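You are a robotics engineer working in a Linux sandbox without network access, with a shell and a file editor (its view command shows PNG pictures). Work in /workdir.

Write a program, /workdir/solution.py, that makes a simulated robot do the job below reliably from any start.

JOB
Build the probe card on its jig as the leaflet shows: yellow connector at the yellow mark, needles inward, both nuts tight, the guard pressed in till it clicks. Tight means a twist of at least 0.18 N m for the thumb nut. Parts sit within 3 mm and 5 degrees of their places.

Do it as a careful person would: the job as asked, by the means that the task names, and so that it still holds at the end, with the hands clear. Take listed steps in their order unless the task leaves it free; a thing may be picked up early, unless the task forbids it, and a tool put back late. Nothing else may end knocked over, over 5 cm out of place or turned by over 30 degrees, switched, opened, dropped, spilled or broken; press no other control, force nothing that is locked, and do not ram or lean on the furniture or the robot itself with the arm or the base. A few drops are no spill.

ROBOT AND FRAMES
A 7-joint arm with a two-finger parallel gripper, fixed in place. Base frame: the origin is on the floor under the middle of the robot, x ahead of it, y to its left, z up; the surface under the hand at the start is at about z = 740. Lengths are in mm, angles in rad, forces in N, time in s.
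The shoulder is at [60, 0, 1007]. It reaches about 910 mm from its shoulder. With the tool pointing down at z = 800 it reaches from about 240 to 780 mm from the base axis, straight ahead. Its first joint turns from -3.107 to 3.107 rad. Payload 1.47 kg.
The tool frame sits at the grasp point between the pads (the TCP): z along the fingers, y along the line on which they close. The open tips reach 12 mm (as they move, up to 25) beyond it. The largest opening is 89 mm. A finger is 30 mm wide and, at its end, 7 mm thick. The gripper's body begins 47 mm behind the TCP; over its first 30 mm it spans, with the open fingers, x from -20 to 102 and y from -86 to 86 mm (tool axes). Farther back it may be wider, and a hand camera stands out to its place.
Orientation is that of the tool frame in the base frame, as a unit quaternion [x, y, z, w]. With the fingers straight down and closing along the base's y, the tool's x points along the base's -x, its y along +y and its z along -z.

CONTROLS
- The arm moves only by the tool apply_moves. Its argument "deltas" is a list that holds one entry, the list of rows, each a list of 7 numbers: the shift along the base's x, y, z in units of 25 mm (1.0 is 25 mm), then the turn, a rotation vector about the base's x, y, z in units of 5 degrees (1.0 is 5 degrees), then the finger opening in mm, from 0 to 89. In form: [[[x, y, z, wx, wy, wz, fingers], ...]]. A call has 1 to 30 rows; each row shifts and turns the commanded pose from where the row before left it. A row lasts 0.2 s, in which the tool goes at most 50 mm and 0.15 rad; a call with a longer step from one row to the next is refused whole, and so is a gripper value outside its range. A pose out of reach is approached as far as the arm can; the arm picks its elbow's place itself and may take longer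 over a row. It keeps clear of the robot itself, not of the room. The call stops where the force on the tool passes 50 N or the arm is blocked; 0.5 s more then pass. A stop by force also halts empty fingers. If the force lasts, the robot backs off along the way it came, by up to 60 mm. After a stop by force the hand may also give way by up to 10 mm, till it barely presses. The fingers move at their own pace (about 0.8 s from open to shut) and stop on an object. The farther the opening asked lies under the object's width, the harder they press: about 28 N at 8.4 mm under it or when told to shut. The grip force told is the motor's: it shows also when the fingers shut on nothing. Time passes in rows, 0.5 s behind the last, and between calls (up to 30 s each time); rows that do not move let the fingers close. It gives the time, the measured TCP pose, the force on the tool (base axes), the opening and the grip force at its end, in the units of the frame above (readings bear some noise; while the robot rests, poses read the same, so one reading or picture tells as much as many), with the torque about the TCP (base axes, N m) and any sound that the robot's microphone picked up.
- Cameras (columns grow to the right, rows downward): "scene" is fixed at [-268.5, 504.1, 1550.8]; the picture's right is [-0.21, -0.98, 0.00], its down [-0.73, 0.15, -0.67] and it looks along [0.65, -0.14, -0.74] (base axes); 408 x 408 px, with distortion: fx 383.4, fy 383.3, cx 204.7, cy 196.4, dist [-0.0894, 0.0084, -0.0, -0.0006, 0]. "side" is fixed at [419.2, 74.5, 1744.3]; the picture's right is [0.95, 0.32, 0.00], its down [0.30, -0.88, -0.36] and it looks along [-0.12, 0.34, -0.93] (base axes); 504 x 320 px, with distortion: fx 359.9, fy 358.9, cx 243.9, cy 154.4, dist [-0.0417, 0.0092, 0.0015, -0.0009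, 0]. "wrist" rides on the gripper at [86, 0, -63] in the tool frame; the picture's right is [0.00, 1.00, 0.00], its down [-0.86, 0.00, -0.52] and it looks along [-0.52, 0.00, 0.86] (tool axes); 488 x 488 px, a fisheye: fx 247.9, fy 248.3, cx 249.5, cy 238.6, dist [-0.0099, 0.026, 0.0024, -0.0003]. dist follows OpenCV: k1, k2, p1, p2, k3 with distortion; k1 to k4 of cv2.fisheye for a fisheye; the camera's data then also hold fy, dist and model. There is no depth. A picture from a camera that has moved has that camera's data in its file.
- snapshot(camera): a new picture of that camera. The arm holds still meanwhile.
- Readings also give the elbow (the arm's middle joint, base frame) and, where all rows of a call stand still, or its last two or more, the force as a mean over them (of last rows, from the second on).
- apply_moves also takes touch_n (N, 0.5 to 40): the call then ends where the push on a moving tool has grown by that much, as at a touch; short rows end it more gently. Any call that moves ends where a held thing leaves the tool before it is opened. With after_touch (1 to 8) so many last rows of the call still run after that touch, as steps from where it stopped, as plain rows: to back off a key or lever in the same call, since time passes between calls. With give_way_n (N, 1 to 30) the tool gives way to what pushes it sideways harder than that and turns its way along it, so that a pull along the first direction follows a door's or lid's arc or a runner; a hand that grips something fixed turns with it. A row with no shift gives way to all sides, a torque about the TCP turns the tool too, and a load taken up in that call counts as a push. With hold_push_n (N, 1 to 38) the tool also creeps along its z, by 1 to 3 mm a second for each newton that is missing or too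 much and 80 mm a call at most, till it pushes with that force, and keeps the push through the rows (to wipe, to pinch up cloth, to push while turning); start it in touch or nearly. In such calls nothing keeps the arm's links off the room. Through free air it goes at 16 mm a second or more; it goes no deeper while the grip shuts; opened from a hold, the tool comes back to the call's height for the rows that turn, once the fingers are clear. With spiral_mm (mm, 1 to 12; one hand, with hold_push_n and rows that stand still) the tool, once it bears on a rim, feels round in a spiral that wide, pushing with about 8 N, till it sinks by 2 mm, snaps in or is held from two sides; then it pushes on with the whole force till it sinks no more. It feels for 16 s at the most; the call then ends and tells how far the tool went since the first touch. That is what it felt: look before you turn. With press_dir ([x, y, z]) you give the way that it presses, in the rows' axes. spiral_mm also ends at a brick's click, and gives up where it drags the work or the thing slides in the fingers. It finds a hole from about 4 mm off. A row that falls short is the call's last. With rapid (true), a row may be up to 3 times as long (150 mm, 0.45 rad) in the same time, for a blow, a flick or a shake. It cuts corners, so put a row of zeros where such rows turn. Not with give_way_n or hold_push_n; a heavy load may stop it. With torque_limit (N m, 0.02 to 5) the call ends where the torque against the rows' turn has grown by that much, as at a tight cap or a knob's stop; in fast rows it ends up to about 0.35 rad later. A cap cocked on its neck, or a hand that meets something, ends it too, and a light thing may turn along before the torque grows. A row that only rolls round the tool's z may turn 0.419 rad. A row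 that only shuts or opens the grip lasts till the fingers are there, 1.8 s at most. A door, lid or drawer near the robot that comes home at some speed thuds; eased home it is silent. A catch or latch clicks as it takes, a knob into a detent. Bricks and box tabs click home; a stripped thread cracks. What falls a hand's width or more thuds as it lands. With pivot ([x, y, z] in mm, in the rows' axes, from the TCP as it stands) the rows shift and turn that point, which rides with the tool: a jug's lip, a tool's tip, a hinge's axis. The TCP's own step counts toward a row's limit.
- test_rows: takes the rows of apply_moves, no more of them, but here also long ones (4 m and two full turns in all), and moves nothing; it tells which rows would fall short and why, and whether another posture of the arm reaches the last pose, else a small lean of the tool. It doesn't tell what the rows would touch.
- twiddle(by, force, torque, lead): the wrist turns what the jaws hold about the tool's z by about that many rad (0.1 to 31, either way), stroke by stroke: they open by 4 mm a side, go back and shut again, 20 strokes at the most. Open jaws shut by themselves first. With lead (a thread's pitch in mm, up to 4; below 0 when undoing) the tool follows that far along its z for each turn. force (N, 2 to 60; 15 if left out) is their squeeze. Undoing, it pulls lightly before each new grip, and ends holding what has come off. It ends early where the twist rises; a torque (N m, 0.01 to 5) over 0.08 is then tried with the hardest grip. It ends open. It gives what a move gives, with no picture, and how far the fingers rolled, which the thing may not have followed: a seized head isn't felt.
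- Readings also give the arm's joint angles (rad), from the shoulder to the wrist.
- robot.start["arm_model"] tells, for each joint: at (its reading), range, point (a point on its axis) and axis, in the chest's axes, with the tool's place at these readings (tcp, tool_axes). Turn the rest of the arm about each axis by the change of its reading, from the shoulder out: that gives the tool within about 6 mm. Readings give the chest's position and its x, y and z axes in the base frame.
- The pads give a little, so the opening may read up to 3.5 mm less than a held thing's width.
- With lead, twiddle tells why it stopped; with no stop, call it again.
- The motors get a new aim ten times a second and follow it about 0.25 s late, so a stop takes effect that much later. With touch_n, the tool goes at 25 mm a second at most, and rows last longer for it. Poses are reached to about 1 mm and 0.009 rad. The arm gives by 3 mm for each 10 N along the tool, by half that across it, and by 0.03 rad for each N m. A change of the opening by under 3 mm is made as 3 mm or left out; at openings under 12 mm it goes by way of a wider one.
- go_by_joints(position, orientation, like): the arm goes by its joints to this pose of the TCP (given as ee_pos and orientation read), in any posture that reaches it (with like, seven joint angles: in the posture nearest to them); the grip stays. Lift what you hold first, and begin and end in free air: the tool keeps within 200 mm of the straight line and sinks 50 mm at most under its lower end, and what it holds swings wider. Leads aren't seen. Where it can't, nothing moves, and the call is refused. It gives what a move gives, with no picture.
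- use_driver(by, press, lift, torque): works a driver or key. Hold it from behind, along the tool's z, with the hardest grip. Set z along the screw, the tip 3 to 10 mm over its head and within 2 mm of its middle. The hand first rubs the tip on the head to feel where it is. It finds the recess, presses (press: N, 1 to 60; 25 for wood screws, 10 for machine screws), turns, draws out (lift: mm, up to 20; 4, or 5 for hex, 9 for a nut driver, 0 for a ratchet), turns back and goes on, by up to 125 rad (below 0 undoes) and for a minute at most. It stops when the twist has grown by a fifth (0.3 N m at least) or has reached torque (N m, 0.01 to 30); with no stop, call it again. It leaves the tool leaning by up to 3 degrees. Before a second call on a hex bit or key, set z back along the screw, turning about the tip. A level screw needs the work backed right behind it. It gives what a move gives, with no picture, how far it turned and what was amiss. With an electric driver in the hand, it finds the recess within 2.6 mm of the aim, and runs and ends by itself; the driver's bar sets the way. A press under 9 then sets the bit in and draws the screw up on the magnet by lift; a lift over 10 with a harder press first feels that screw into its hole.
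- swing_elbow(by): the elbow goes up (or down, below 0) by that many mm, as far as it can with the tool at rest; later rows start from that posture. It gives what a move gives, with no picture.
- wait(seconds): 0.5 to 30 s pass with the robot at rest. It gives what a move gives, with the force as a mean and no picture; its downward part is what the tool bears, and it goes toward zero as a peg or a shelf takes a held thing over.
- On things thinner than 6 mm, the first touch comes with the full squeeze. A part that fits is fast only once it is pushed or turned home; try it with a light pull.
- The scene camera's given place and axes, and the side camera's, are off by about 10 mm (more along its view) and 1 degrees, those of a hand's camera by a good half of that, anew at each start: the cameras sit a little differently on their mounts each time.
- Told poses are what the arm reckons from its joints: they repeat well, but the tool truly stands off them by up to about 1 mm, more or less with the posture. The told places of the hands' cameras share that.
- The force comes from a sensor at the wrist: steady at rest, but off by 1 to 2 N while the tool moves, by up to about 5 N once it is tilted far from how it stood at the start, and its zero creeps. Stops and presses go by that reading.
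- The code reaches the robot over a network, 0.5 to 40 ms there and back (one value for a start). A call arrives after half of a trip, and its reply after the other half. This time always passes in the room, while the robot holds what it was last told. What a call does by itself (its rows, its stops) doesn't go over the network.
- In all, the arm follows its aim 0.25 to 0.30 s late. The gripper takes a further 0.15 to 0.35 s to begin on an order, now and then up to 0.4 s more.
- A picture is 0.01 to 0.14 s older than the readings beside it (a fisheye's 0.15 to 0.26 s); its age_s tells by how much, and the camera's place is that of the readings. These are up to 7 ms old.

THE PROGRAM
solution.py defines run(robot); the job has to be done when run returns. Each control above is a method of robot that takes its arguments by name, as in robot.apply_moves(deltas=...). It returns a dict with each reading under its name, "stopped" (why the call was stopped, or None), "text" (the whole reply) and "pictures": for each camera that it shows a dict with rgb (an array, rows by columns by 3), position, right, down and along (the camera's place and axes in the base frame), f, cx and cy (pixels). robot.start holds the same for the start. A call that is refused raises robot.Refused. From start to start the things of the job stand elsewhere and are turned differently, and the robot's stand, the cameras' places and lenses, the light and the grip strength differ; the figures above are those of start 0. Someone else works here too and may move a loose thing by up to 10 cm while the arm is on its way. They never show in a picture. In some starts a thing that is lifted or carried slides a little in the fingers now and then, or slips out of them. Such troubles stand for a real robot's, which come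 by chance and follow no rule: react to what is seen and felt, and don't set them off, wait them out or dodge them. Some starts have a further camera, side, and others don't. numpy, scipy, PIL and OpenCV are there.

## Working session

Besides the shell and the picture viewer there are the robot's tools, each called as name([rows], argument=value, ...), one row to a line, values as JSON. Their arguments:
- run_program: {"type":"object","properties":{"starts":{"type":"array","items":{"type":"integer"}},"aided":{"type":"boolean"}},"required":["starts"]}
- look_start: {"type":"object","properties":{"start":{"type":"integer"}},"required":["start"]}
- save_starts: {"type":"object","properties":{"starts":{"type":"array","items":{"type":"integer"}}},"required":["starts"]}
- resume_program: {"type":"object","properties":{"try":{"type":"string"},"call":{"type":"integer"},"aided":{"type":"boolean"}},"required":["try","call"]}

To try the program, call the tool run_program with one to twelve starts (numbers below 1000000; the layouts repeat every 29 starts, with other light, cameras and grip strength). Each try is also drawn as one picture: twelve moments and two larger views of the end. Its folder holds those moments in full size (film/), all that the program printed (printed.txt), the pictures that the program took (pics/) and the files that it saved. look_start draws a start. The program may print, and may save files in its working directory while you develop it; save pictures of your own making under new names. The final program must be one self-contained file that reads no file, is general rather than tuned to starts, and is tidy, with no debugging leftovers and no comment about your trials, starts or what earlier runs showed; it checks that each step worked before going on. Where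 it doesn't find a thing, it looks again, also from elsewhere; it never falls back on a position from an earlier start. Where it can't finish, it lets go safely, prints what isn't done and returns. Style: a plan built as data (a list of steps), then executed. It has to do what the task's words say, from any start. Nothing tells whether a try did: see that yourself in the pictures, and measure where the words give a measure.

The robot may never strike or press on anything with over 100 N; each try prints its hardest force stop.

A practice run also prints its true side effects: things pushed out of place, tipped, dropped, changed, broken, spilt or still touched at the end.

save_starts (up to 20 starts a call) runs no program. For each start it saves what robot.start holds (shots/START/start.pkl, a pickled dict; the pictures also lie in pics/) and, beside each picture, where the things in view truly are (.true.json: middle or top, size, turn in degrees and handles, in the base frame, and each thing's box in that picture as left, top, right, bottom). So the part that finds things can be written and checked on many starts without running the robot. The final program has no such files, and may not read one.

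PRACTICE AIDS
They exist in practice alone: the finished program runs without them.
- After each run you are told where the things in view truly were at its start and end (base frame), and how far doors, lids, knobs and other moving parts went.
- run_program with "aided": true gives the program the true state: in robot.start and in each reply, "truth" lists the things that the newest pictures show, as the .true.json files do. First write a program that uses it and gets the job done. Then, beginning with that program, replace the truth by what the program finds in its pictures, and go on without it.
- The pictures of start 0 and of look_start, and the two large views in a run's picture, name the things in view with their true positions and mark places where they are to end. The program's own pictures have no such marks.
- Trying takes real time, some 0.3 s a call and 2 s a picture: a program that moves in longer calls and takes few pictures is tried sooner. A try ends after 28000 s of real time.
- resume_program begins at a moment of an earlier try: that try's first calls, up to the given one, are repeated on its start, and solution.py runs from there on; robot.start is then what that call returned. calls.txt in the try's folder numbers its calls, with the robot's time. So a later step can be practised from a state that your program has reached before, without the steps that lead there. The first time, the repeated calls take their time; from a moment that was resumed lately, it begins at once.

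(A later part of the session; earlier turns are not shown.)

View /workdir/tmp/a.png

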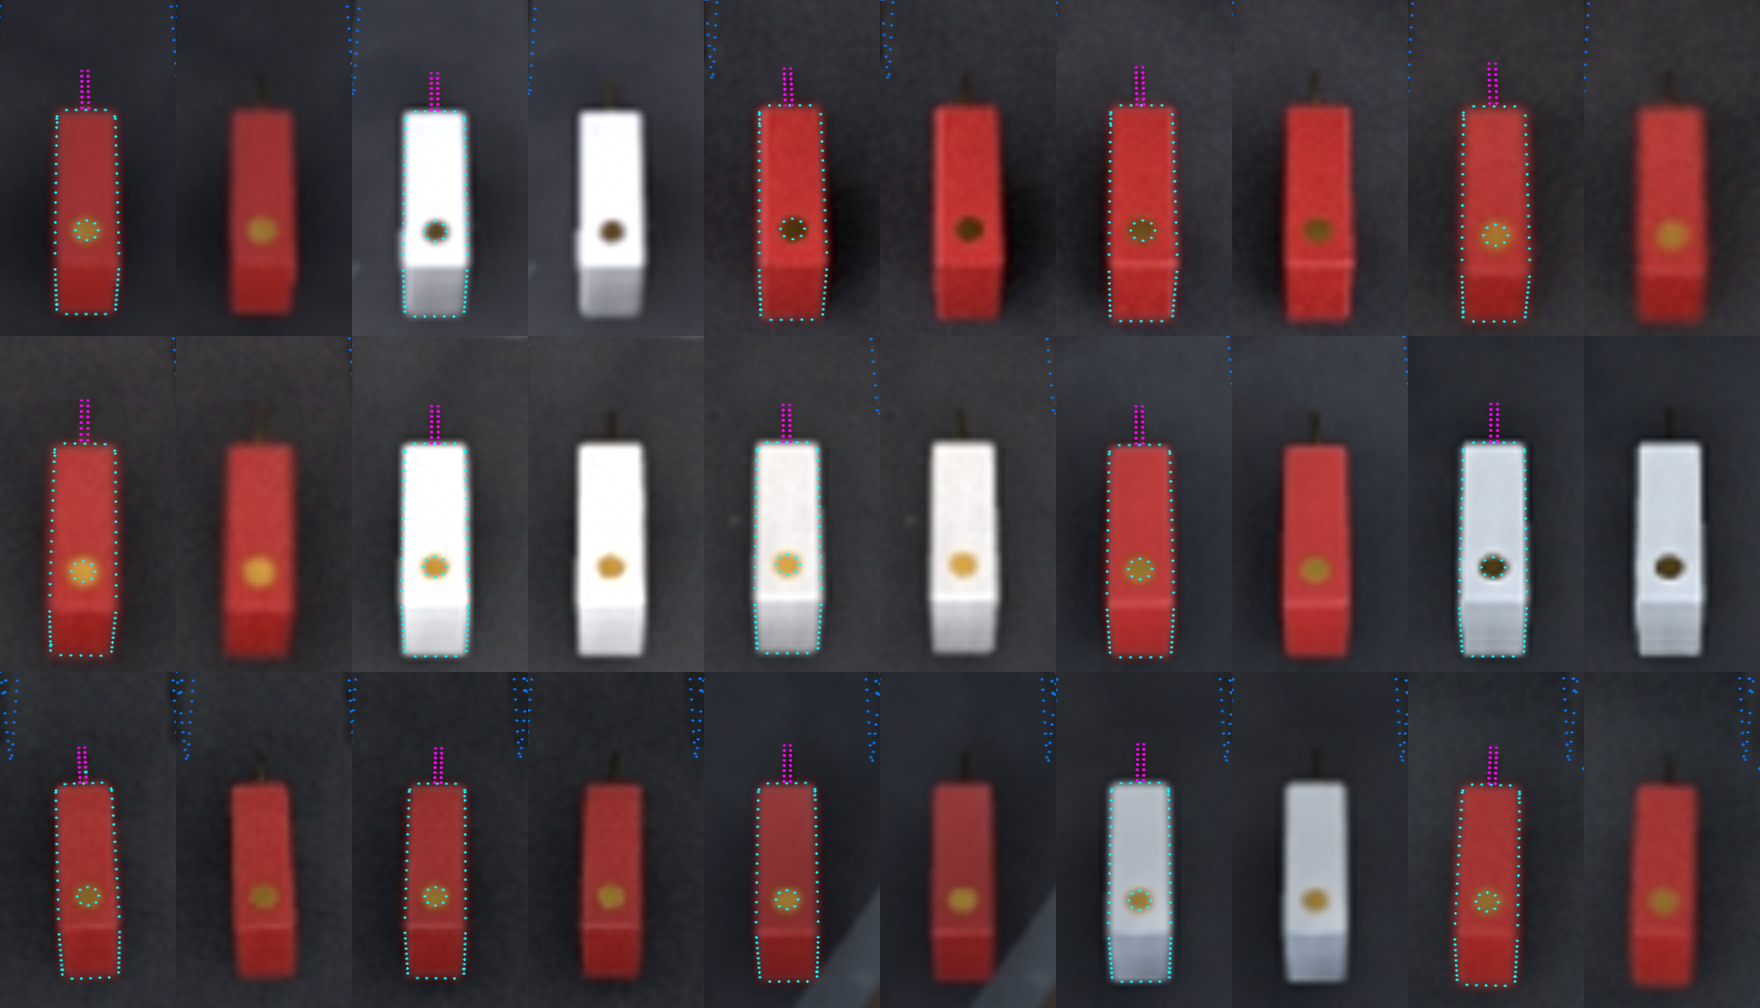

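```bash
cd /workdir && ls && cat src/a_shapes.py src/b_vision.py
```

```text
ba.py
ba2.py
build.py
ctx.py
dev.py
ed.py
g1.py
g2.py
g3.py
g4.py
geo.py
j1.py
lib.py
mv.py
ov.py
pics
refit.py
rep.py
runs
seg.py
sheet.py
shots
solution.py
src
start0
t1.py
t2.py
tmp
tries.py
truth.py
v1.py
v2.py
v3.py
"""Builds the probe card on its jig: board, eight probes, clamp ring, two thumb nuts, guard.

Each part is modelled as a few coloured solids and is located by fitting the model's edges to
pictures of the hand camera, which is first calibrated on the jig.
Lengths are in mm, angles in degrees, forces in N; a pose is a 4 x 4 matrix.
"""
from dataclasses import dataclass
from functools import cached_property

import cv2
import numpy as np
from numpy.linalg import inv, norm
from scipy.ndimage import gaussian_filter1d, maximum_filter
from scipy.spatial.transform import Rotation

TABLE = 740.0


class Setback(Exception):
    """An attempt at a step has gone wrong."""


# ---------------------------------------------------------------- poses

def pose(x=0.0, y=0.0, z=0.0, yaw=0.0, pitch=0.0, roll=0.0):
    frame = np.eye(4)
    frame[:3, :3] = Rotation.from_euler("ZYX", [yaw, pitch, roll], degrees=True).as_matrix()
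    frame[:3, 3] = x, y, z
    return frame


def nudge(change):
    """The pose given by a shift and a rotation vector."""
    frame = np.eye(4)
    frame[:3, :3] = cv2.Rodrigues(np.radians(change[3:6]))[0]
    frame[:3, 3] = change[:3]
    return frame


def difference(start, end):
    """The shift and the rotation vector, in base axes, that lead from one pose to another."""
    turn = Rotation.from_matrix(end[:3, :3] @ start[:3, :3].T).as_rotvec(degrees=True)
    return np.r_[end[:3, 3] - start[:3, 3], turn]


def apply(frame, points):
    return np.asarray(points, float) @ frame[:3, :3].T + frame[:3, 3]


def raised(frame, height):
    return pose(z=height) @ frame


def bearing(vector):
    return np.degrees(np.arctan2(vector[1], vector[0]))


def wrap(angle):
    return (angle + 180) % 360 - 180


def apart(first, second):
    """The distance of two poses, seen from above."""
    return norm(first[:2, 3] - second[:2, 3])


# ---------------------------------------------------------------- models of the parts

def tone(red, green, blue):
    """A colour as damped brightness, redness and yellowness, so that shading matters little."""
    return np.stack([(red + green + blue) / 6, red - green, (red + green) / 2 - blue], axis=-1)


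MAT, GREY, SHADE = tone(58, 58, 64), tone(112, 111, 110), tone(66, 66, 70)
WHITE, BLACK, GREEN = tone(195, 195, 198), tone(25, 27, 28), tone(45, 95, 62)
RED, BLUE, ORANGE = tone(175, 48, 48), tone(35, 70, 160), tone(215, 110, 55)
YELLOW, BRASS, DULL_BRASS = tone(200, 175, 60), tone(170, 140, 60), tone(62, 56, 46)
DULL_BLUE, UNKNOWN = tone(24, 42, 90), np.full(3, np.nan)


@dataclass(eq=False)
class Solid:
    """A box, or a cylinder if it has a radius, with an optional bore along its z axis."""
    colour: np.ndarray
    frame: np.ndarray
    bounds: np.ndarray
    radius: float = 0.0
    bore: float = 0.0

    def depth(self, origin, rays):
        """How far along each ray, given in the solid's frame, it is met (inf if not at all)."""
        def within(radius):
            square = rays[:, 0] ** 2 + rays[:, 1] ** 2
            middle = -(rays[:, :2] @ origin[:2]) / square
            half = middle ** 2 + (radius ** 2 - origin[:2] @ origin[:2]) / square
            half = np.sign(half) * np.sqrt(np.abs(half))
            return middle - half, middle + half

        rays = rays + 1e-9
        low, high = (self.bounds[:, 0] - origin) / rays, (self.bounds[:, 1] - origin) / rays
        enter, leave = np.minimum(low, high).max(1), np.maximum(low, high).min(1)
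        if self.radius:
            near, far = within(self.radius)
            enter, leave = np.maximum(enter, near), np.minimum(leave, far)
        if self.bore:
            near, far = within(self.bore)
            enter = np.where((near < enter) & (enter < far), far, enter)
        return np.where((0 < enter) & (enter < leave), enter, np.inf)

    def distance(self, points):
        """How far the points, given in the solid's frame, lie outside its bounds (below 0 inside)."""
        return np.maximum(self.bounds[:, 0] - points, points - self.bounds[:, 1]).max(axis=1)

    def edges(self, spacing):
        """Points along the edges, each paired with a point slightly farther along its edge."""
        (x0, x1), (y0, y1), (z0, z1) = self.bounds
        corners = [] if self.radius else [(x0, y0), (x1, y0), (x1, y1), (x0, y1)]
        lines = [((*corner, z0), (*corner, z1)) for corner in corners]
        pairs = []
        for z in (z0, z1) if z1 - z0 > 0.5 else (z1,):
            lines += [((*corners[i - 1], z), (*corners[i], z)) for i in range(len(corners))]
            for radius in filter(None, (self.radius, self.bore)):
                count = max(8, int(2 * np.pi * radius / spacing))
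                angle = np.arange(count)[:, None] * 2 * np.pi / count + [0, 0.01]
                pairs.append(np.dstack([radius * np.cos(angle), radius * np.sin(angle), 0 * angle + z]))
        for start, end in np.array(lines):
            count = int(norm(end - start) / spacing)
            share = (np.arange(count)[:, None, None] + [[1.0], [1.01]]) / (count + 1)
            pairs.append(start + share * (end - start))
        return apply(self.frame, np.concatenate(pairs))


def block(colour, x, y, z, at=pose(), bore=0.0):
    return Solid(colour, at, np.array([x, y, z], float), bore=bore)


def disc(colour, radius, z, at=pose(), bore=0.0):
    return Solid(colour, at, np.array([(-radius, radius), (-radius, radius), z], float), radius, bore)


@dataclass(eq=False)
class Kind:
    """A sort of part. Its origin lies in the middle of its underside."""
    name: str
    solids: list
    colour: np.ndarray = None   # of the patch by which it is first noticed
    patch: float = 0.0          # that patch's radius
    period: float = 360.0       # the turn after which it looks the same; 0 if it is round
    spacing: float = 2.0        # of the points along its edges

    @cached_property
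    def edges(self):
        return np.concatenate([solid.edges(self.spacing) for solid in self.solids])

    @cached_property
    def radius(self):
        return norm(self.edges[:, 0, :2], axis=1).max()

    @cached_property
    def height(self):
        return self.edges[:, 0, 2].max()


@dataclass(eq=False)
class Thing:
    kind: Kind
    pose: np.ndarray
    support: float = 0.0        # the share of its visible edges that the last fit confirmed

    @property
    def points(self):
        return apply(self.pose, self.kind.edges[:, 0])


STUDS = [pose(yaw=yaw) @ pose(x=80) for yaw in (0, 180)]
POCKETS = [pose(yaw=22.5 + 45 * k) @ pose(x=43, z=3) for k in range(8)]
RED_POCKETS, WHITE_POCKETS = POCKETS[0::2], POCKETS[1::2]

JIG = Kind("jig", [
    block(SHADE, (-99.8, 99.8), (-72.9, 86.7), (0, 13.3)),
    block(GREY, (-99.8, 99.8), (-72.9, 86.7), (13.3, 13.7)),
    block(WHITE, (-10, 10), (-10, 10), (13.7, 16)),
    block(YELLOW, (-30.2, 30.2), (82, 86.6), (13.7, 14)),
    *[disc(UNKNOWN, 3.5, (14, 52.3), at) for at in STUDS],
], WHITE, patch=10, spacing=4)

BOARD = Kind("board", [
    block(GREEN, (-92, 92), (-66, 80), (0, 3), bore=17.65),
    block(YELLOW, (-28, 28), (66, 78), (3, 19)),
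    *[disc(DULL_BRASS, 7.25, (3, 20.6), at, bore=3.63) for at in STUDS],
    *[disc(BRASS, 7.25, (20.6, 21), at, bore=3.63) for at in STUDS],
    *[disc(RED, 4.45, (0, 0.1), at @ pose(x=22.7)) for at in RED_POCKETS],
    *[disc(WHITE, 4.45, (0, 0.1), at @ pose(x=22.7)) for at in WHITE_POCKETS],
    *[block(BLACK, x, y, (0, 5), at @ pose(yaw=yaw)) for at in POCKETS for yaw in (0, 180)
      for x, y in (((-17.6, 17.6), (5.6, 7.6)), ((15.6, 17.6), (-7.6, 7.6)))],
], GREEN, patch=70, spacing=5)

RED_PROBE, WHITE_PROBE = (Kind(name, [
    block(colour, (-15, 15), (-5, 5), (0, 18)),
    disc(BRASS, 1.8, (18, 18.1), pose(x=9)),
    block(BRASS, (-21.4, 0), (-0.6, 0.6), (-0.6, 0.6), pose(x=-15, z=12.7, pitch=-20.8)),
], colour, patch=10) for name, colour in (("red probe", RED), ("white probe", WHITE)))

RING = Kind("clamp ring", [
    *[disc(colour, 52, z, bore=32) for colour, z in ((DULL_BLUE, (0, 8.4)), (BLUE, (8.4, 8.8)))],
    *[block(colour, (-30, 11), (-11, 11), z, at, bore=3.6) for at in STUDS
      for colour, z in ((DULL_BLUE, (0, 7.8)), (BLUE, (7.8, 8.2)))],
], BLUE, patch=55, period=180, spacing=3)

NUT = Kind("thumb nut", [
    disc(DULL_BRASS, 6.5, (0, 6), bore=3.1),
    disc(DULL_BRASS, 12.8, (6, 14.4), bore=3.1),
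    disc(BRASS, 12.8, (14.4, 14.8), bore=3.1),
], BRASS, patch=13, period=0)

GUARD = Kind("guard", [
    disc(ORANGE, 31.5, (0, 8)),
    disc(ORANGE, 37, (8.5, 11.5)),
    disc(ORANGE, 8.2, (11.5, 26)),
], ORANGE, patch=37, period=0, spacing=3)

LEAFLET = Kind("leaflet", [
    block(tone(150, 150, 150), (-215, 215), (0, 325), (-0.4, 0), pose(roll=55)),
], patch=150, spacing=6)


def hand(opening):
    """The gripper in the tool frame: finger tips, fingers, finger links and body."""
    gap = opening / 2
    tip = np.interp(opening, (35, 70, 89), (25, 21, 14))
    finger = (((-15.5, 15.5), (gap, gap + 7.5), (tip - 12, tip)),
              ((-15.5, 15.5), (gap, gap + 16), (tip - 32, tip - 12)),
              ((-19, 19), (gap, gap + 30), (-47, tip - 32)))
    return Kind("hand", [
        *[block(UNKNOWN, *bounds, pose(yaw=yaw)) for bounds in finger for yaw in (0, 180)],
        block(UNKNOWN, (-20, 54), (-86, 86), (-77, -47)),
    ])


CAMERA_HOUSING = block(UNKNOWN, (-45, 110), (-86, 86), (-130, -47))


# ---------------------------------------------------------------- seeing

ON_TABLE = (20, 20, 0.2, 0.1, 0.1, 10)      # how far a fit may shift and turn a thing, in its own axes
ANY_WAY = (20, 20, 10, 2, 2, 10)
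ROUGHLY = (1.5, 1.5, 0.2, 0.1, 0.1, 1)
IN_PLACE = (0.7, 0.7, 0.3, 0.15, 0.15, 0.3)
CONFIRMED = 0.6                             # the support from which a thing counts as seen


def colours_along(origin, rays, things):
    """The colour that the models show along each ray."""
    nearest, colours = np.full(len(rays), np.inf), np.tile(MAT, (len(rays), 1))
    for thing in things:
        off_line = norm(np.cross(rays, thing.pose[:3, 3] - origin), axis=1) / norm(rays, axis=1)
        close = np.flatnonzero(off_line < thing.kind.radius + abs(thing.kind.height))
        for solid in thing.kind.solids if close.size else ():
            to_solid = inv(thing.pose @ solid.frame)
            depth = solid.depth(apply(to_solid, origin), rays[close] @ to_solid[:3, :3].T)
            nearer = depth < nearest[close]
            nearest[close[nearer]], colours[close[nearer]] = depth[nearer], solid.colour
    return colours


def hidden(place, origin, things):
    """Whether the line of sight from `origin` through `place` meets one of the things."""
    return np.any(colours_along(origin, (place - origin)[None], things) != MAT)


def sample(image, pixels):
    """The image's colours at an array (rows, columns, 2) of pixel positions."""
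    return cv2.remap(image, pixels.astype(np.float32), None, cv2.INTER_CUBIC)


class View:
    """One picture of the hand camera."""

    def __init__(self, picture, mount, cover=()):
        self.picture, self.cover = picture, list(cover)
        self.told = np.eye(4)
        self.told[:3] = np.column_stack([picture[key] for key in ("right", "down", "along", "position")])
        self.pose = self.told @ mount
        self.image = tone(*np.moveaxis(picture["rgb"].astype(np.float32), 2, 0))
        self.centre = np.array([picture["cx"], picture["cy"]])

    def project(self, points, camera=None):
        local = apply(inv(self.pose if camera is None else camera), points)
        off_axis = np.hypot(local[..., 0], local[..., 1]) + 1e-9
        angle = np.arctan2(off_axis, local[..., 2])
        bent = angle * np.polyval([*self.picture["dist"][::-1], 1], angle ** 2)
        focal = self.picture["f"], self.picture["fy"]
        return local[..., :2] * (bent / off_axis)[..., None] * focal + self.centre

    def shows(self, pixels):
        inside = np.all((pixels > 3) & (pixels < np.array(self.image.shape[1::-1]) - 4), axis=-1)
        return inside & (norm(pixels - self.centre, axis=-1) < 1.05 * self.picture["f"])

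    def outline(self, thing, others, every=1):
        """The thing's visible colour edges: model points, pixels, normals and steps of colour."""
        edges = thing.kind.edges[::every]
        origin = self.pose[:3, 3]
        here, onward = np.moveaxis(apply(thing.pose, edges), 1, 0)
        rays = here - origin
        across = np.cross(rays, onward - here)
        across *= 0.1 / (norm(across, axis=1, keepdims=True) + 1e-9)
        sides = colours_along(origin, np.r_[rays + across, rays - across], [thing, *others, *self.cover])
        steps = sides[:len(rays)] - sides[len(rays):]
        pixels = self.project(here)
        normals = (self.project(onward) - pixels) @ [[0, 1], [-1, 0]]
        normals *= np.sign(np.sum(normals * (self.project(here + across) - pixels), axis=1))[:, None]
        normals /= norm(normals, axis=1, keepdims=True) + 1e-12
        keep = (norm(steps, axis=1) > 18) & self.shows(pixels)
        return edges[keep, 0], pixels[keep], normals[keep], steps[keep]

    def measure(self, thing, others, reach):
        """Looks for each edge within `reach` pixels of where the model puts it."""
        points, pixels, normals, steps = self.outline(thing, others)
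        if not len(points):
            return points, pixels, normals, steps, np.zeros(0, bool)
        offsets = np.arange(-reach - 2, reach + 2.1, 0.25)
        lines = pixels[:, None] + normals[:, None] * offsets[:, None]
        along = (normals @ [[0, 1], [-1, 0]])[:, None]
        colours = np.mean([sample(self.image, lines + k * along) for k in (-1, 0, 1)], axis=0)
        profile = np.einsum("nsc,nc->ns", colours, steps / np.sum(steps ** 2, axis=1, keepdims=True))
        slope = 4 * gaussian_filter1d(profile, 2.5, axis=1, order=1)[:, 7:-7]
        best = 1 + (slope * (1 - 0.5 * (offsets[7:-7] / reach) ** 2))[:, 1:-1].argmax(axis=1)
        for _ in range(3):
            around = np.take_along_axis(slope, best[:, None] + [-1, 0, 1], axis=1)
            best = np.clip(best + around.argmax(axis=1) - 1, 1, slope.shape[1] - 2)
        before, peak, after = np.take_along_axis(slope, best[:, None] + [-1, 0, 1], axis=1).T
        found = (peak > 0.06) & (peak >= before) & (peak >= after)
        offset = offsets[best + 7] + (before - after) / np.minimum(before - 2 * peak + after, -1e-6) / 8
        return points, pixels + normals * offset[:, None], normals, steps, found

    @cached_property
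    def from_above(self):
        """The picture laid onto the table in 2.5 mm cells: the cells' places and colours."""
        x, y = np.meshgrid(*(self.pose[axis, 3] + np.arange(-500, 500, 2.5) for axis in (0, 1)))
        places = np.dstack([x, y, np.full_like(x, TABLE)])
        pixels = self.project(places)
        return places, np.where(self.shows(pixels)[..., None], sample(self.image, pixels), MAT)

    def patches(self, kind, count):
        """The likeliest places of the kind's patch of colour."""
        places, colours = self.from_above
        weights = (1, 1, 1) if kind.colour is WHITE else (0, 1, 1)
        wanted, seen = (kind.colour - MAT) * weights, (colours - MAT) * weights
        share = seen @ wanted / (wanted @ wanted)
        alike = np.clip(share - 1.5 * norm(seen - share[..., None] * wanted, axis=2) / norm(wanted), 0, 1)
        size = kind.patch / 2.5
        alike = cv2.GaussianBlur(alike, (0, 0), 0.6 * size)
        around = [np.roll(alike, np.round(2.5 * size * np.array([np.cos(a), np.sin(a)])).astype(int), (0, 1))
                  for a in np.arange(12) * np.pi / 6]
        heat = alike - np.sort(around, axis=0)[-3]
        peaks = (heat == maximum_filter(heat, int(2 * size))) & (heat > 0.02)
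        places = places[peaks][np.argsort(-heat[peaks])[:count]]
        height = min(0.7 * kind.height, 15)
        return places + (self.pose[:3, 3] - places) * height / (self.pose[2, 3] - TABLE)


def solve(misfit, change, slack, tolerance):
    """Robust least squares over `change`, each entry of which is held near 0 by its slack."""
    stiffness = np.asarray(slack, float) ** -2
    for _ in range(5):
        error = misfit(change)
        slopes = np.array([misfit(change + step) - error for step in np.eye(len(change)) * 1e-3]) * 1e3
        weighted = slopes / (1 + (error / tolerance) ** 2)
        change = change - np.linalg.solve(weighted @ slopes.T + np.diag(stiffness),
                                          weighted @ error + stiffness * change)
    return change


def fit(view, thing, others, slack, reaches=(4, 2.5, 1.5)):
    """The thing, moved to where its edges match the picture's."""
    fitted = Thing(thing.kind, thing.pose)
    change = np.zeros(7)    # the last entry is how far bright areas bleed over their edges
    for reach in reaches:
        points, pixels, normals, steps, found = view.measure(fitted, others, reach)
        if found.sum() < 8:
            return Thing(thing.kind, thing.pose)

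        def misfit(trial):
            gaps = view.project(apply(thing.pose @ nudge(trial), points)) - pixels
            return (np.sum(gaps * normals, axis=1) - trial[6] * np.sign(steps[:, 0]))[found]

        change = solve(misfit, change, (*slack, 0.3), reach / 3)
        fitted.pose = thing.pose @ nudge(change)
    weights = np.minimum(1, norm(steps, axis=1) / 60)
    fitted.support = weights[found] @ (np.abs(misfit(change)) < 0.9) / (weights.sum() + 3)
    return fitted


def search(view, kind, base, others, slack=ON_TABLE, turns=None):
    """The best match of the kind near the pose `base`, turned about the vertical in any way."""
    step = max(kind.patch / 12, 2.0)
    shifts = np.array([(x, y, 0) for x in range(-5, 6) for y in range(-5, 6)]) * step
    blur = max(1.0, 0.7 * step * view.picture["f"] / norm(base[:3, 3] - view.pose[:3, 3]))
    image = cv2.GaussianBlur(view.image, (0, 0), blur)
    if turns is None:
        turns = np.arange(0, kind.period or 1, np.clip(np.degrees(2.5 * step / kind.radius), 4, 12))
    scores, trials = [], []
    for turn in turns:
        thing = Thing(kind, pose(*base[:3, 3], turn) @ pose(*-base[:3, 3]) @ base)
        points, _, normals, steps = view.outline(thing, (), 1 + len(kind.edges) // 500)
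        if len(points) < 8:
            continue
        pixels = view.project(apply(thing.pose, points) + shifts[:, None])
        rise = sample(image, pixels + 1.5 * blur * normals) - sample(image, pixels - 1.5 * blur * normals)
        match = np.tanh(3 * np.sum(rise * steps, axis=2) / np.sum(steps ** 2, axis=1)).mean(axis=1)
        scores.append(match.max())
        trials.append(Thing(kind, pose(*shifts[match.argmax()]) @ thing.pose))
    scores = np.array(scores)
    peaks = np.flatnonzero((scores >= np.roll(scores, 1)) & (scores >= np.roll(scores, -1)) & (scores > 0.15))
    fits = [fit(view, trials[i], others, slack, (2 + 2 * blur, 2 + blur, 2.5, 1.5))
            for i in peaks[np.argsort(-scores[peaks])[:3]]]
    return max(fits, key=lambda thing: thing.support, default=Thing(kind, base))
```

```bash
cd /workdir && cat src/c_arm.py src/z_debug.py build.py ed.py
```

```text
# ---------------------------------------------------------------- the arm

SHOULDER = np.array([60.0, 0.0, 1007.0])
FULL_STRETCH = 646.0        # of the arm, from the shoulder to the wrist
FINGER = 25.0               # how far the tips reach beyond the TCP
TRAVEL = TABLE + 95         # the TCP's height on the way
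FELL_SHORT = "it fell short"


def tool(x, y, z, heading, pitch=0.0):
    """A pose with the fingers down and the camera looking along `heading`."""
    return pose(x, y, z, heading, 180 - pitch)


def azimuth(frame):
    return bearing(frame[:3, 3] - SHOULDER)


def lean(frame):
    """The change that tilts an upright tool to the direction of this one."""
    axis = np.cross((0, 0, -1), frame[:3, 2])
    return np.r_[0, 0, 0, np.degrees(axis) / np.sinc(np.arcsin(norm(axis)) / np.pi)]


def twist(frame):
    """About the angle of the last joint that a tool pose needs."""
    return wrap(azimuth(frame) - bearing((nudge(-lean(frame)) @ frame)[:, 0]))


def twisted(place, angle, tilt=np.zeros(6)):
    """The tool pose at `place` with this twist and lean."""
    return pose(*place) @ nudge(tilt) @ tool(0, 0, 0, bearing(place - SHOULDER) - angle - 180)


def stretch(frame):
    """How far the arm has to reach for a tool pose."""
    wrist = apply(inv(frame), SHOULDER) + (0, 0, 247)
    return np.hypot(wrist[2], norm(wrist[:2]) - 76)


def at_least(frame, height):
    return raised(frame, max(0.0, height - frame[2, 3]))


class Arm:
    """Turns goals for the tool into rows, and keeps the latest readings."""

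    def __init__(self, robot):
        self.robot = robot
        self.mount = np.eye(4)      # where the hand camera truly sits, relative to its told place
        self.opening = robot.start["width"]
        self.heard = ""
        self.note(robot.start)

    def note(self, reply, aim=None):
        """Takes in a reply; `aim` is the commanded pose if that is known."""
        self.reply = reply
        self.heard += str(reply.get("heard") or "")
        self.pose = pose(*reply["ee_pos"])
        self.pose[:3, :3] = Rotation.from_quat(reply["orientation"]).as_matrix()
        self.aim = self.pose if aim is None else aim
        return reply

    def route(self, goal, step):
        """The steps to `goal`, turning the way that keeps the last joint within its range."""
        ends = [np.r_[frame[:3, 3], twist(frame), lean(frame)] for frame in (self.aim, goal)]
        count = 1
        while True:
            frames = [twisted(way[:3], way[3], way[4:]) for way in np.linspace(*ends, count + 1)]
            steps = np.array([difference(*pair) for pair in zip(frames, frames[1:])])
            excess = max(norm(steps[:, :3], axis=1).max() / step, norm(steps[:, 3:], axis=1).max() / min(8, step / 3))
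            if excess <= 1:
                return list(steps)
            count = int(np.ceil(count * excess))

    def move(self, *goals, step=30.0, opening=None, rest=0, **options):
        """Goes through the goals. Returns why the move stopped early, or None."""
        self.opening = self.opening if opening is None else opening
        steps = []
        for goal in goals:
            steps += self.route(goal, step)
            self.aim = goal
        rows = [[*change[:3] / 25, *change[3:] / 5, self.opening] for change in steps + [np.zeros(6)] * rest]
        for first in range(0, len(rows), 30):
            deltas = [np.array(rows[first:first + 30], float).tolist()]
            self.note(self.robot.apply_moves(deltas=deltas, **options), self.aim)
            if self.reply["stopped"]:
                self.aim = self.pose
                return self.reply["stopped"]
        gap = difference(self.aim, self.pose)
        if options or norm(gap[:3]) > 3:
            self.aim = self.pose
        else:
            self.aim = pose(*0.4 * gap[:3]) @ self.aim @ nudge(np.r_[0, 0, 0, 0.3 * gap[3:] @ self.aim[:3, :3]])
        return FELL_SHORT if norm(gap[:3]) > 6 and not options else None

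    def travel(self, goal, height=TRAVEL, **options):
        """Rises to `height`, crosses over and comes to rest at the goal."""
        corners = [at_least(frame, height) for frame in (self.aim, goal) if frame[2, 3] < height - 2]
        stopped = self.move(*corners, goal, rest=3, **options)
        if stopped == FELL_SHORT:
            stopped = self.move(goal, rest=3, **options)
        if stopped:
            raise Setback(f"the arm was stopped on its way ({stopped})")

    def unfold(self, goal):
        """Goes by the joints to a goal in free air, with the elbow on top."""
        joints = np.radians([azimuth(goal), 0, 0, 105, 0, 70, twist(goal)])
        orientation = Rotation.from_matrix(goal[:3, :3]).as_quat()
        self.note(self.robot.go_by_joints(position=goal[:3, 3].tolist(), orientation=orientation.tolist(),
                                          like=joints.tolist()))

    def grip(self, opening):
        """Moves the fingers and returns the width at which they stop."""
        self.move(opening=opening, rest=2)
        return self.reply["width"]

    def look(self):
        picture = self.robot.snapshot(camera="wrist")["pictures"]["wrist"]
        return View(picture, self.mount, [Thing(hand(self.reply["width"]), self.pose)])




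# ======== development hooks
import pickle, time, functools
np.set_printoptions(precision=2, suppress=True, linewidth=200)
import builtins
_LOGF=open('log.txt','w',buffering=1)
def print(*a):
    builtins.print(*a,file=_LOGF)
    if str(a[0])[:1].isalpha(): builtins.print(NCALL[0],str(a[0])[:90])
def show(T): return np.r_[T[:3,3],Rotation.from_matrix(T[:3,:3]).as_euler('ZYX',degrees=True)]
KINDS={k.name:k for k in (JIG,LEAFLET,*HOLDS)}
LOG=[]; QUIET=[0]; NPIC=[0]; NCALL=[0]
class Spy:
    def __init__(s,r): s.r=r; s.start=r.start; s.Refused=getattr(r,'Refused',Exception); s.truth=r.start.get('truth')
    def __getattr__(s,n):
        def call(**kw):
            out=getattr(s.r,n)(**kw); NCALL[0]+=1
            if n=='snapshot': s.truth=TRUTH[NCALL[0]]=out.get('truth'); NPIC[0]+=1; return out
            o={k:v for k,v in kw.items() if k not in('deltas','position','orientation','like')}
            extra={k:v for k,v in out.items() if k not in('stopped','text','time','ee_pos','orientation','force','ft_torque','width','finger_force','joint angles','elbow','chest position','chest axes','truth','pictures','mean force',"joints allow a turn about the tool's z of") and not k.startswith('stopped in')}
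            print(f"  #{NCALL[0]} {n[:5]}{len(kw['deltas'][0]) if 'deltas' in kw else ''} {o or ''} p{out['ee_pos']} w{out['width']} F{out['force']} q3,7 {out['joint angles'][2]},{out['joint angles'][6]}",(out['stopped'] or '')[:90],extra or '')
            return out
        return call
TRUTH={}
def versus(t):
    T=TRUTH.get(NCALL[0])
    if not T: return ''
    T=T['things'] if isinstance(T,dict) else T
    key={'board':'board','jig':'jig','clamp ring':'ring','thumb nut':'nut','guard':'guard'}.get(t.kind.name,'probe')
    mid=apply(t.pose,{'board':(0,7,10.5),'clamp ring':(0,0,4.4),'thumb nut':(0,0,7.5),'guard':(0,0,13),'jig':(0,7,26)}.get(t.kind.name,(-11.5,0,9)))
    c=[x for x in T if key in x['name']]
    if not c: return 'no truth'
    x=min(c,key=lambda x:norm(np.array(x['centre'])-mid))
    return f"TRUE {(np.array(x['centre'])-mid)@t.pose[:3,:3]} "+str({k:v for k,v in x.items() if k not in('centre','box','name','size')})[:100]
def _wrap(name):
    f=globals()[name]
    def g(view,a,*r,**k):
        QUIET[0]+=1
        try: out=f(view,a,*r,**k)
        finally: QUIET[0]-=1
        if not QUIET[0]:
            before=a.pose if name=='fit' else r[0]
            print(f'    {name} pic{view.n} {out.kind.name} sup {out.support:.2f} at {show(out.pose)} d {show(inv(before)@out.pose)}',versus(out))
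            others=r[0] if name=='fit' else r[1]
            LOG.append(dict(n=view.n,how=name,kind=out.kind.name,before=before,after=out.pose,support=out.support,cam=view.pose,tool=view.cover[0].pose,width=view.width,others=[(o.kind.name,o.pose) for o in others]))
        return out
    globals()[name]=g
_wrap('fit'); _wrap('search')
_init=View.__init__
PICS={}
def _vinit(s,picture,mount,cover=()):
    _init(s,picture,mount,cover); s.n=NCALL[0]; s.width=2*cover[0].kind.solids[0].bounds[1,0] if cover else 0; PICS[s.n]={k:v for k,v in picture.items() if k!='rgb'}; PICS[s.n]['jpg']=cv2.imencode('.png',picture['rgb'])[1]
View.__init__=_vinit
def _quiet(name,after):
    f=getattr(Job,name)
    def g(s,*a,**k):
        QUIET[0]+=1; t=time.time()
        try: out=f(s,*a,**k)
        finally: QUIET[0]-=1
        print(f'  {name} {time.time()-t:.1f}s',after(s,out)); return out
    setattr(Job,name,g)
_quiet('find_jig',lambda s,o:show(s.fixed[0].pose))
_quiet('find_leaflet',lambda s,o:(s.fixed[-1].kind.name,round(s.fixed[-1].support,2),show(inv(s.fixed[0].pose)@s.fixed[-1].pose)))
_quiet('take_stock',lambda s,o:''.join(f'\n      {t.kind.name} {t.support:.2f} {show(t.pose)[:4]}' for t in s.loose))
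_quiet('choose_grip',lambda s,o:(round(o[0],2),o[1] is not None and show(o[1]),o[2]))
_cal=Job.calibrate
def _c(s):
    o=_cal(s); print('  mount',show(s.arm.mount),'jig',show(s.fixed[0].pose)); return o
Job.calibrate=_c
STATES={}
_do=Job.do
def _d(s,step):
    print(f'== {step.title} after call {NCALL[0]} t={s.arm.reply["time"]}')
    STATES[NCALL[0]]=dict(step=PLAN.index(step),mount=s.arm.mount,aim=s.arm.aim,opening=s.arm.opening,fixed=[(t.kind.name,t.pose,t.support) for t in s.fixed],loose=[(t.kind.name,t.pose,t.support) for t in s.loose])
    return _do(s,step)
Job.do=_d
_run=run
RESUME=None
def run(robot):
    t=time.time()
    if RESUME:
        st=pickle.loads(RESUME); NCALL[0]=st['call']
        def prep(s):
            s.arm.mount=st['mount']; s.arm.aim=st['aim']; s.arm.opening=st['opening']
            s.fixed=[Thing(KINDS[n],p,u) for n,p,u in st['fixed']]; s.loose=[Thing(KINDS[n],p,u) for n,p,u in st['loose']]
        Job.prepare=prep; Job.first=st['step']
        _dd=Job.do
        Job.do=lambda s,step: None if PLAN.index(step)<st['step'] else _dd(s,step)
    try: _run(Spy(robot))
    except SystemExit: print('exit')
    finally:
        pickle.dump(dict(log=LOG,pics=PICS,states=STATES,truth=TRUTH),open('dbg.pkl','wb')); print(f'END calls {NCALL[0]} pics {NPIC[0]} real {time.time()-t:.0f}s')
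# build.py [clean | RUN CALL] [extra.py]
import glob,sys,pickle
a=sys.argv[1:]; extra=[x for x in a if x.endswith('.py')]; a=[x for x in a if x not in extra]
s=''.join(open(f).read() for f in sorted(glob.glob('/workdir/src/[a-y]_*.py')))
if a!=['clean']:
    s+=''.join('\n'+open(x).read() for x in extra)+open('/workdir/src/z_debug.py').read()
    if a:
        d=pickle.load(open(glob.glob(f'/workdir/runs/{a[0]}*/dbg.pkl')[0],'rb'))['states']; st=dict(d[int(a[1])],call=int(a[1]))
        s=s.replace('RESUME=None','RESUME='+repr(pickle.dumps(st)))
open('/workdir/solution.py','w').write(s)
def sub(f,old,new):
    f='/workdir/src/'+f; s=open(f).read(); assert s.count(old)==1,(s.count(old),old); open(f,'w').write(s.replace(old,new))
def between(f,a,b,new):
    f='/workdir/src/'+f; s=open(f).read(); assert s.count(a)==1,(s.count(a),a); i=s.index(a); j=s.index(b,i+1) if b else len(s); open(f,'w').write(s[:i]+new+s[j:])
```

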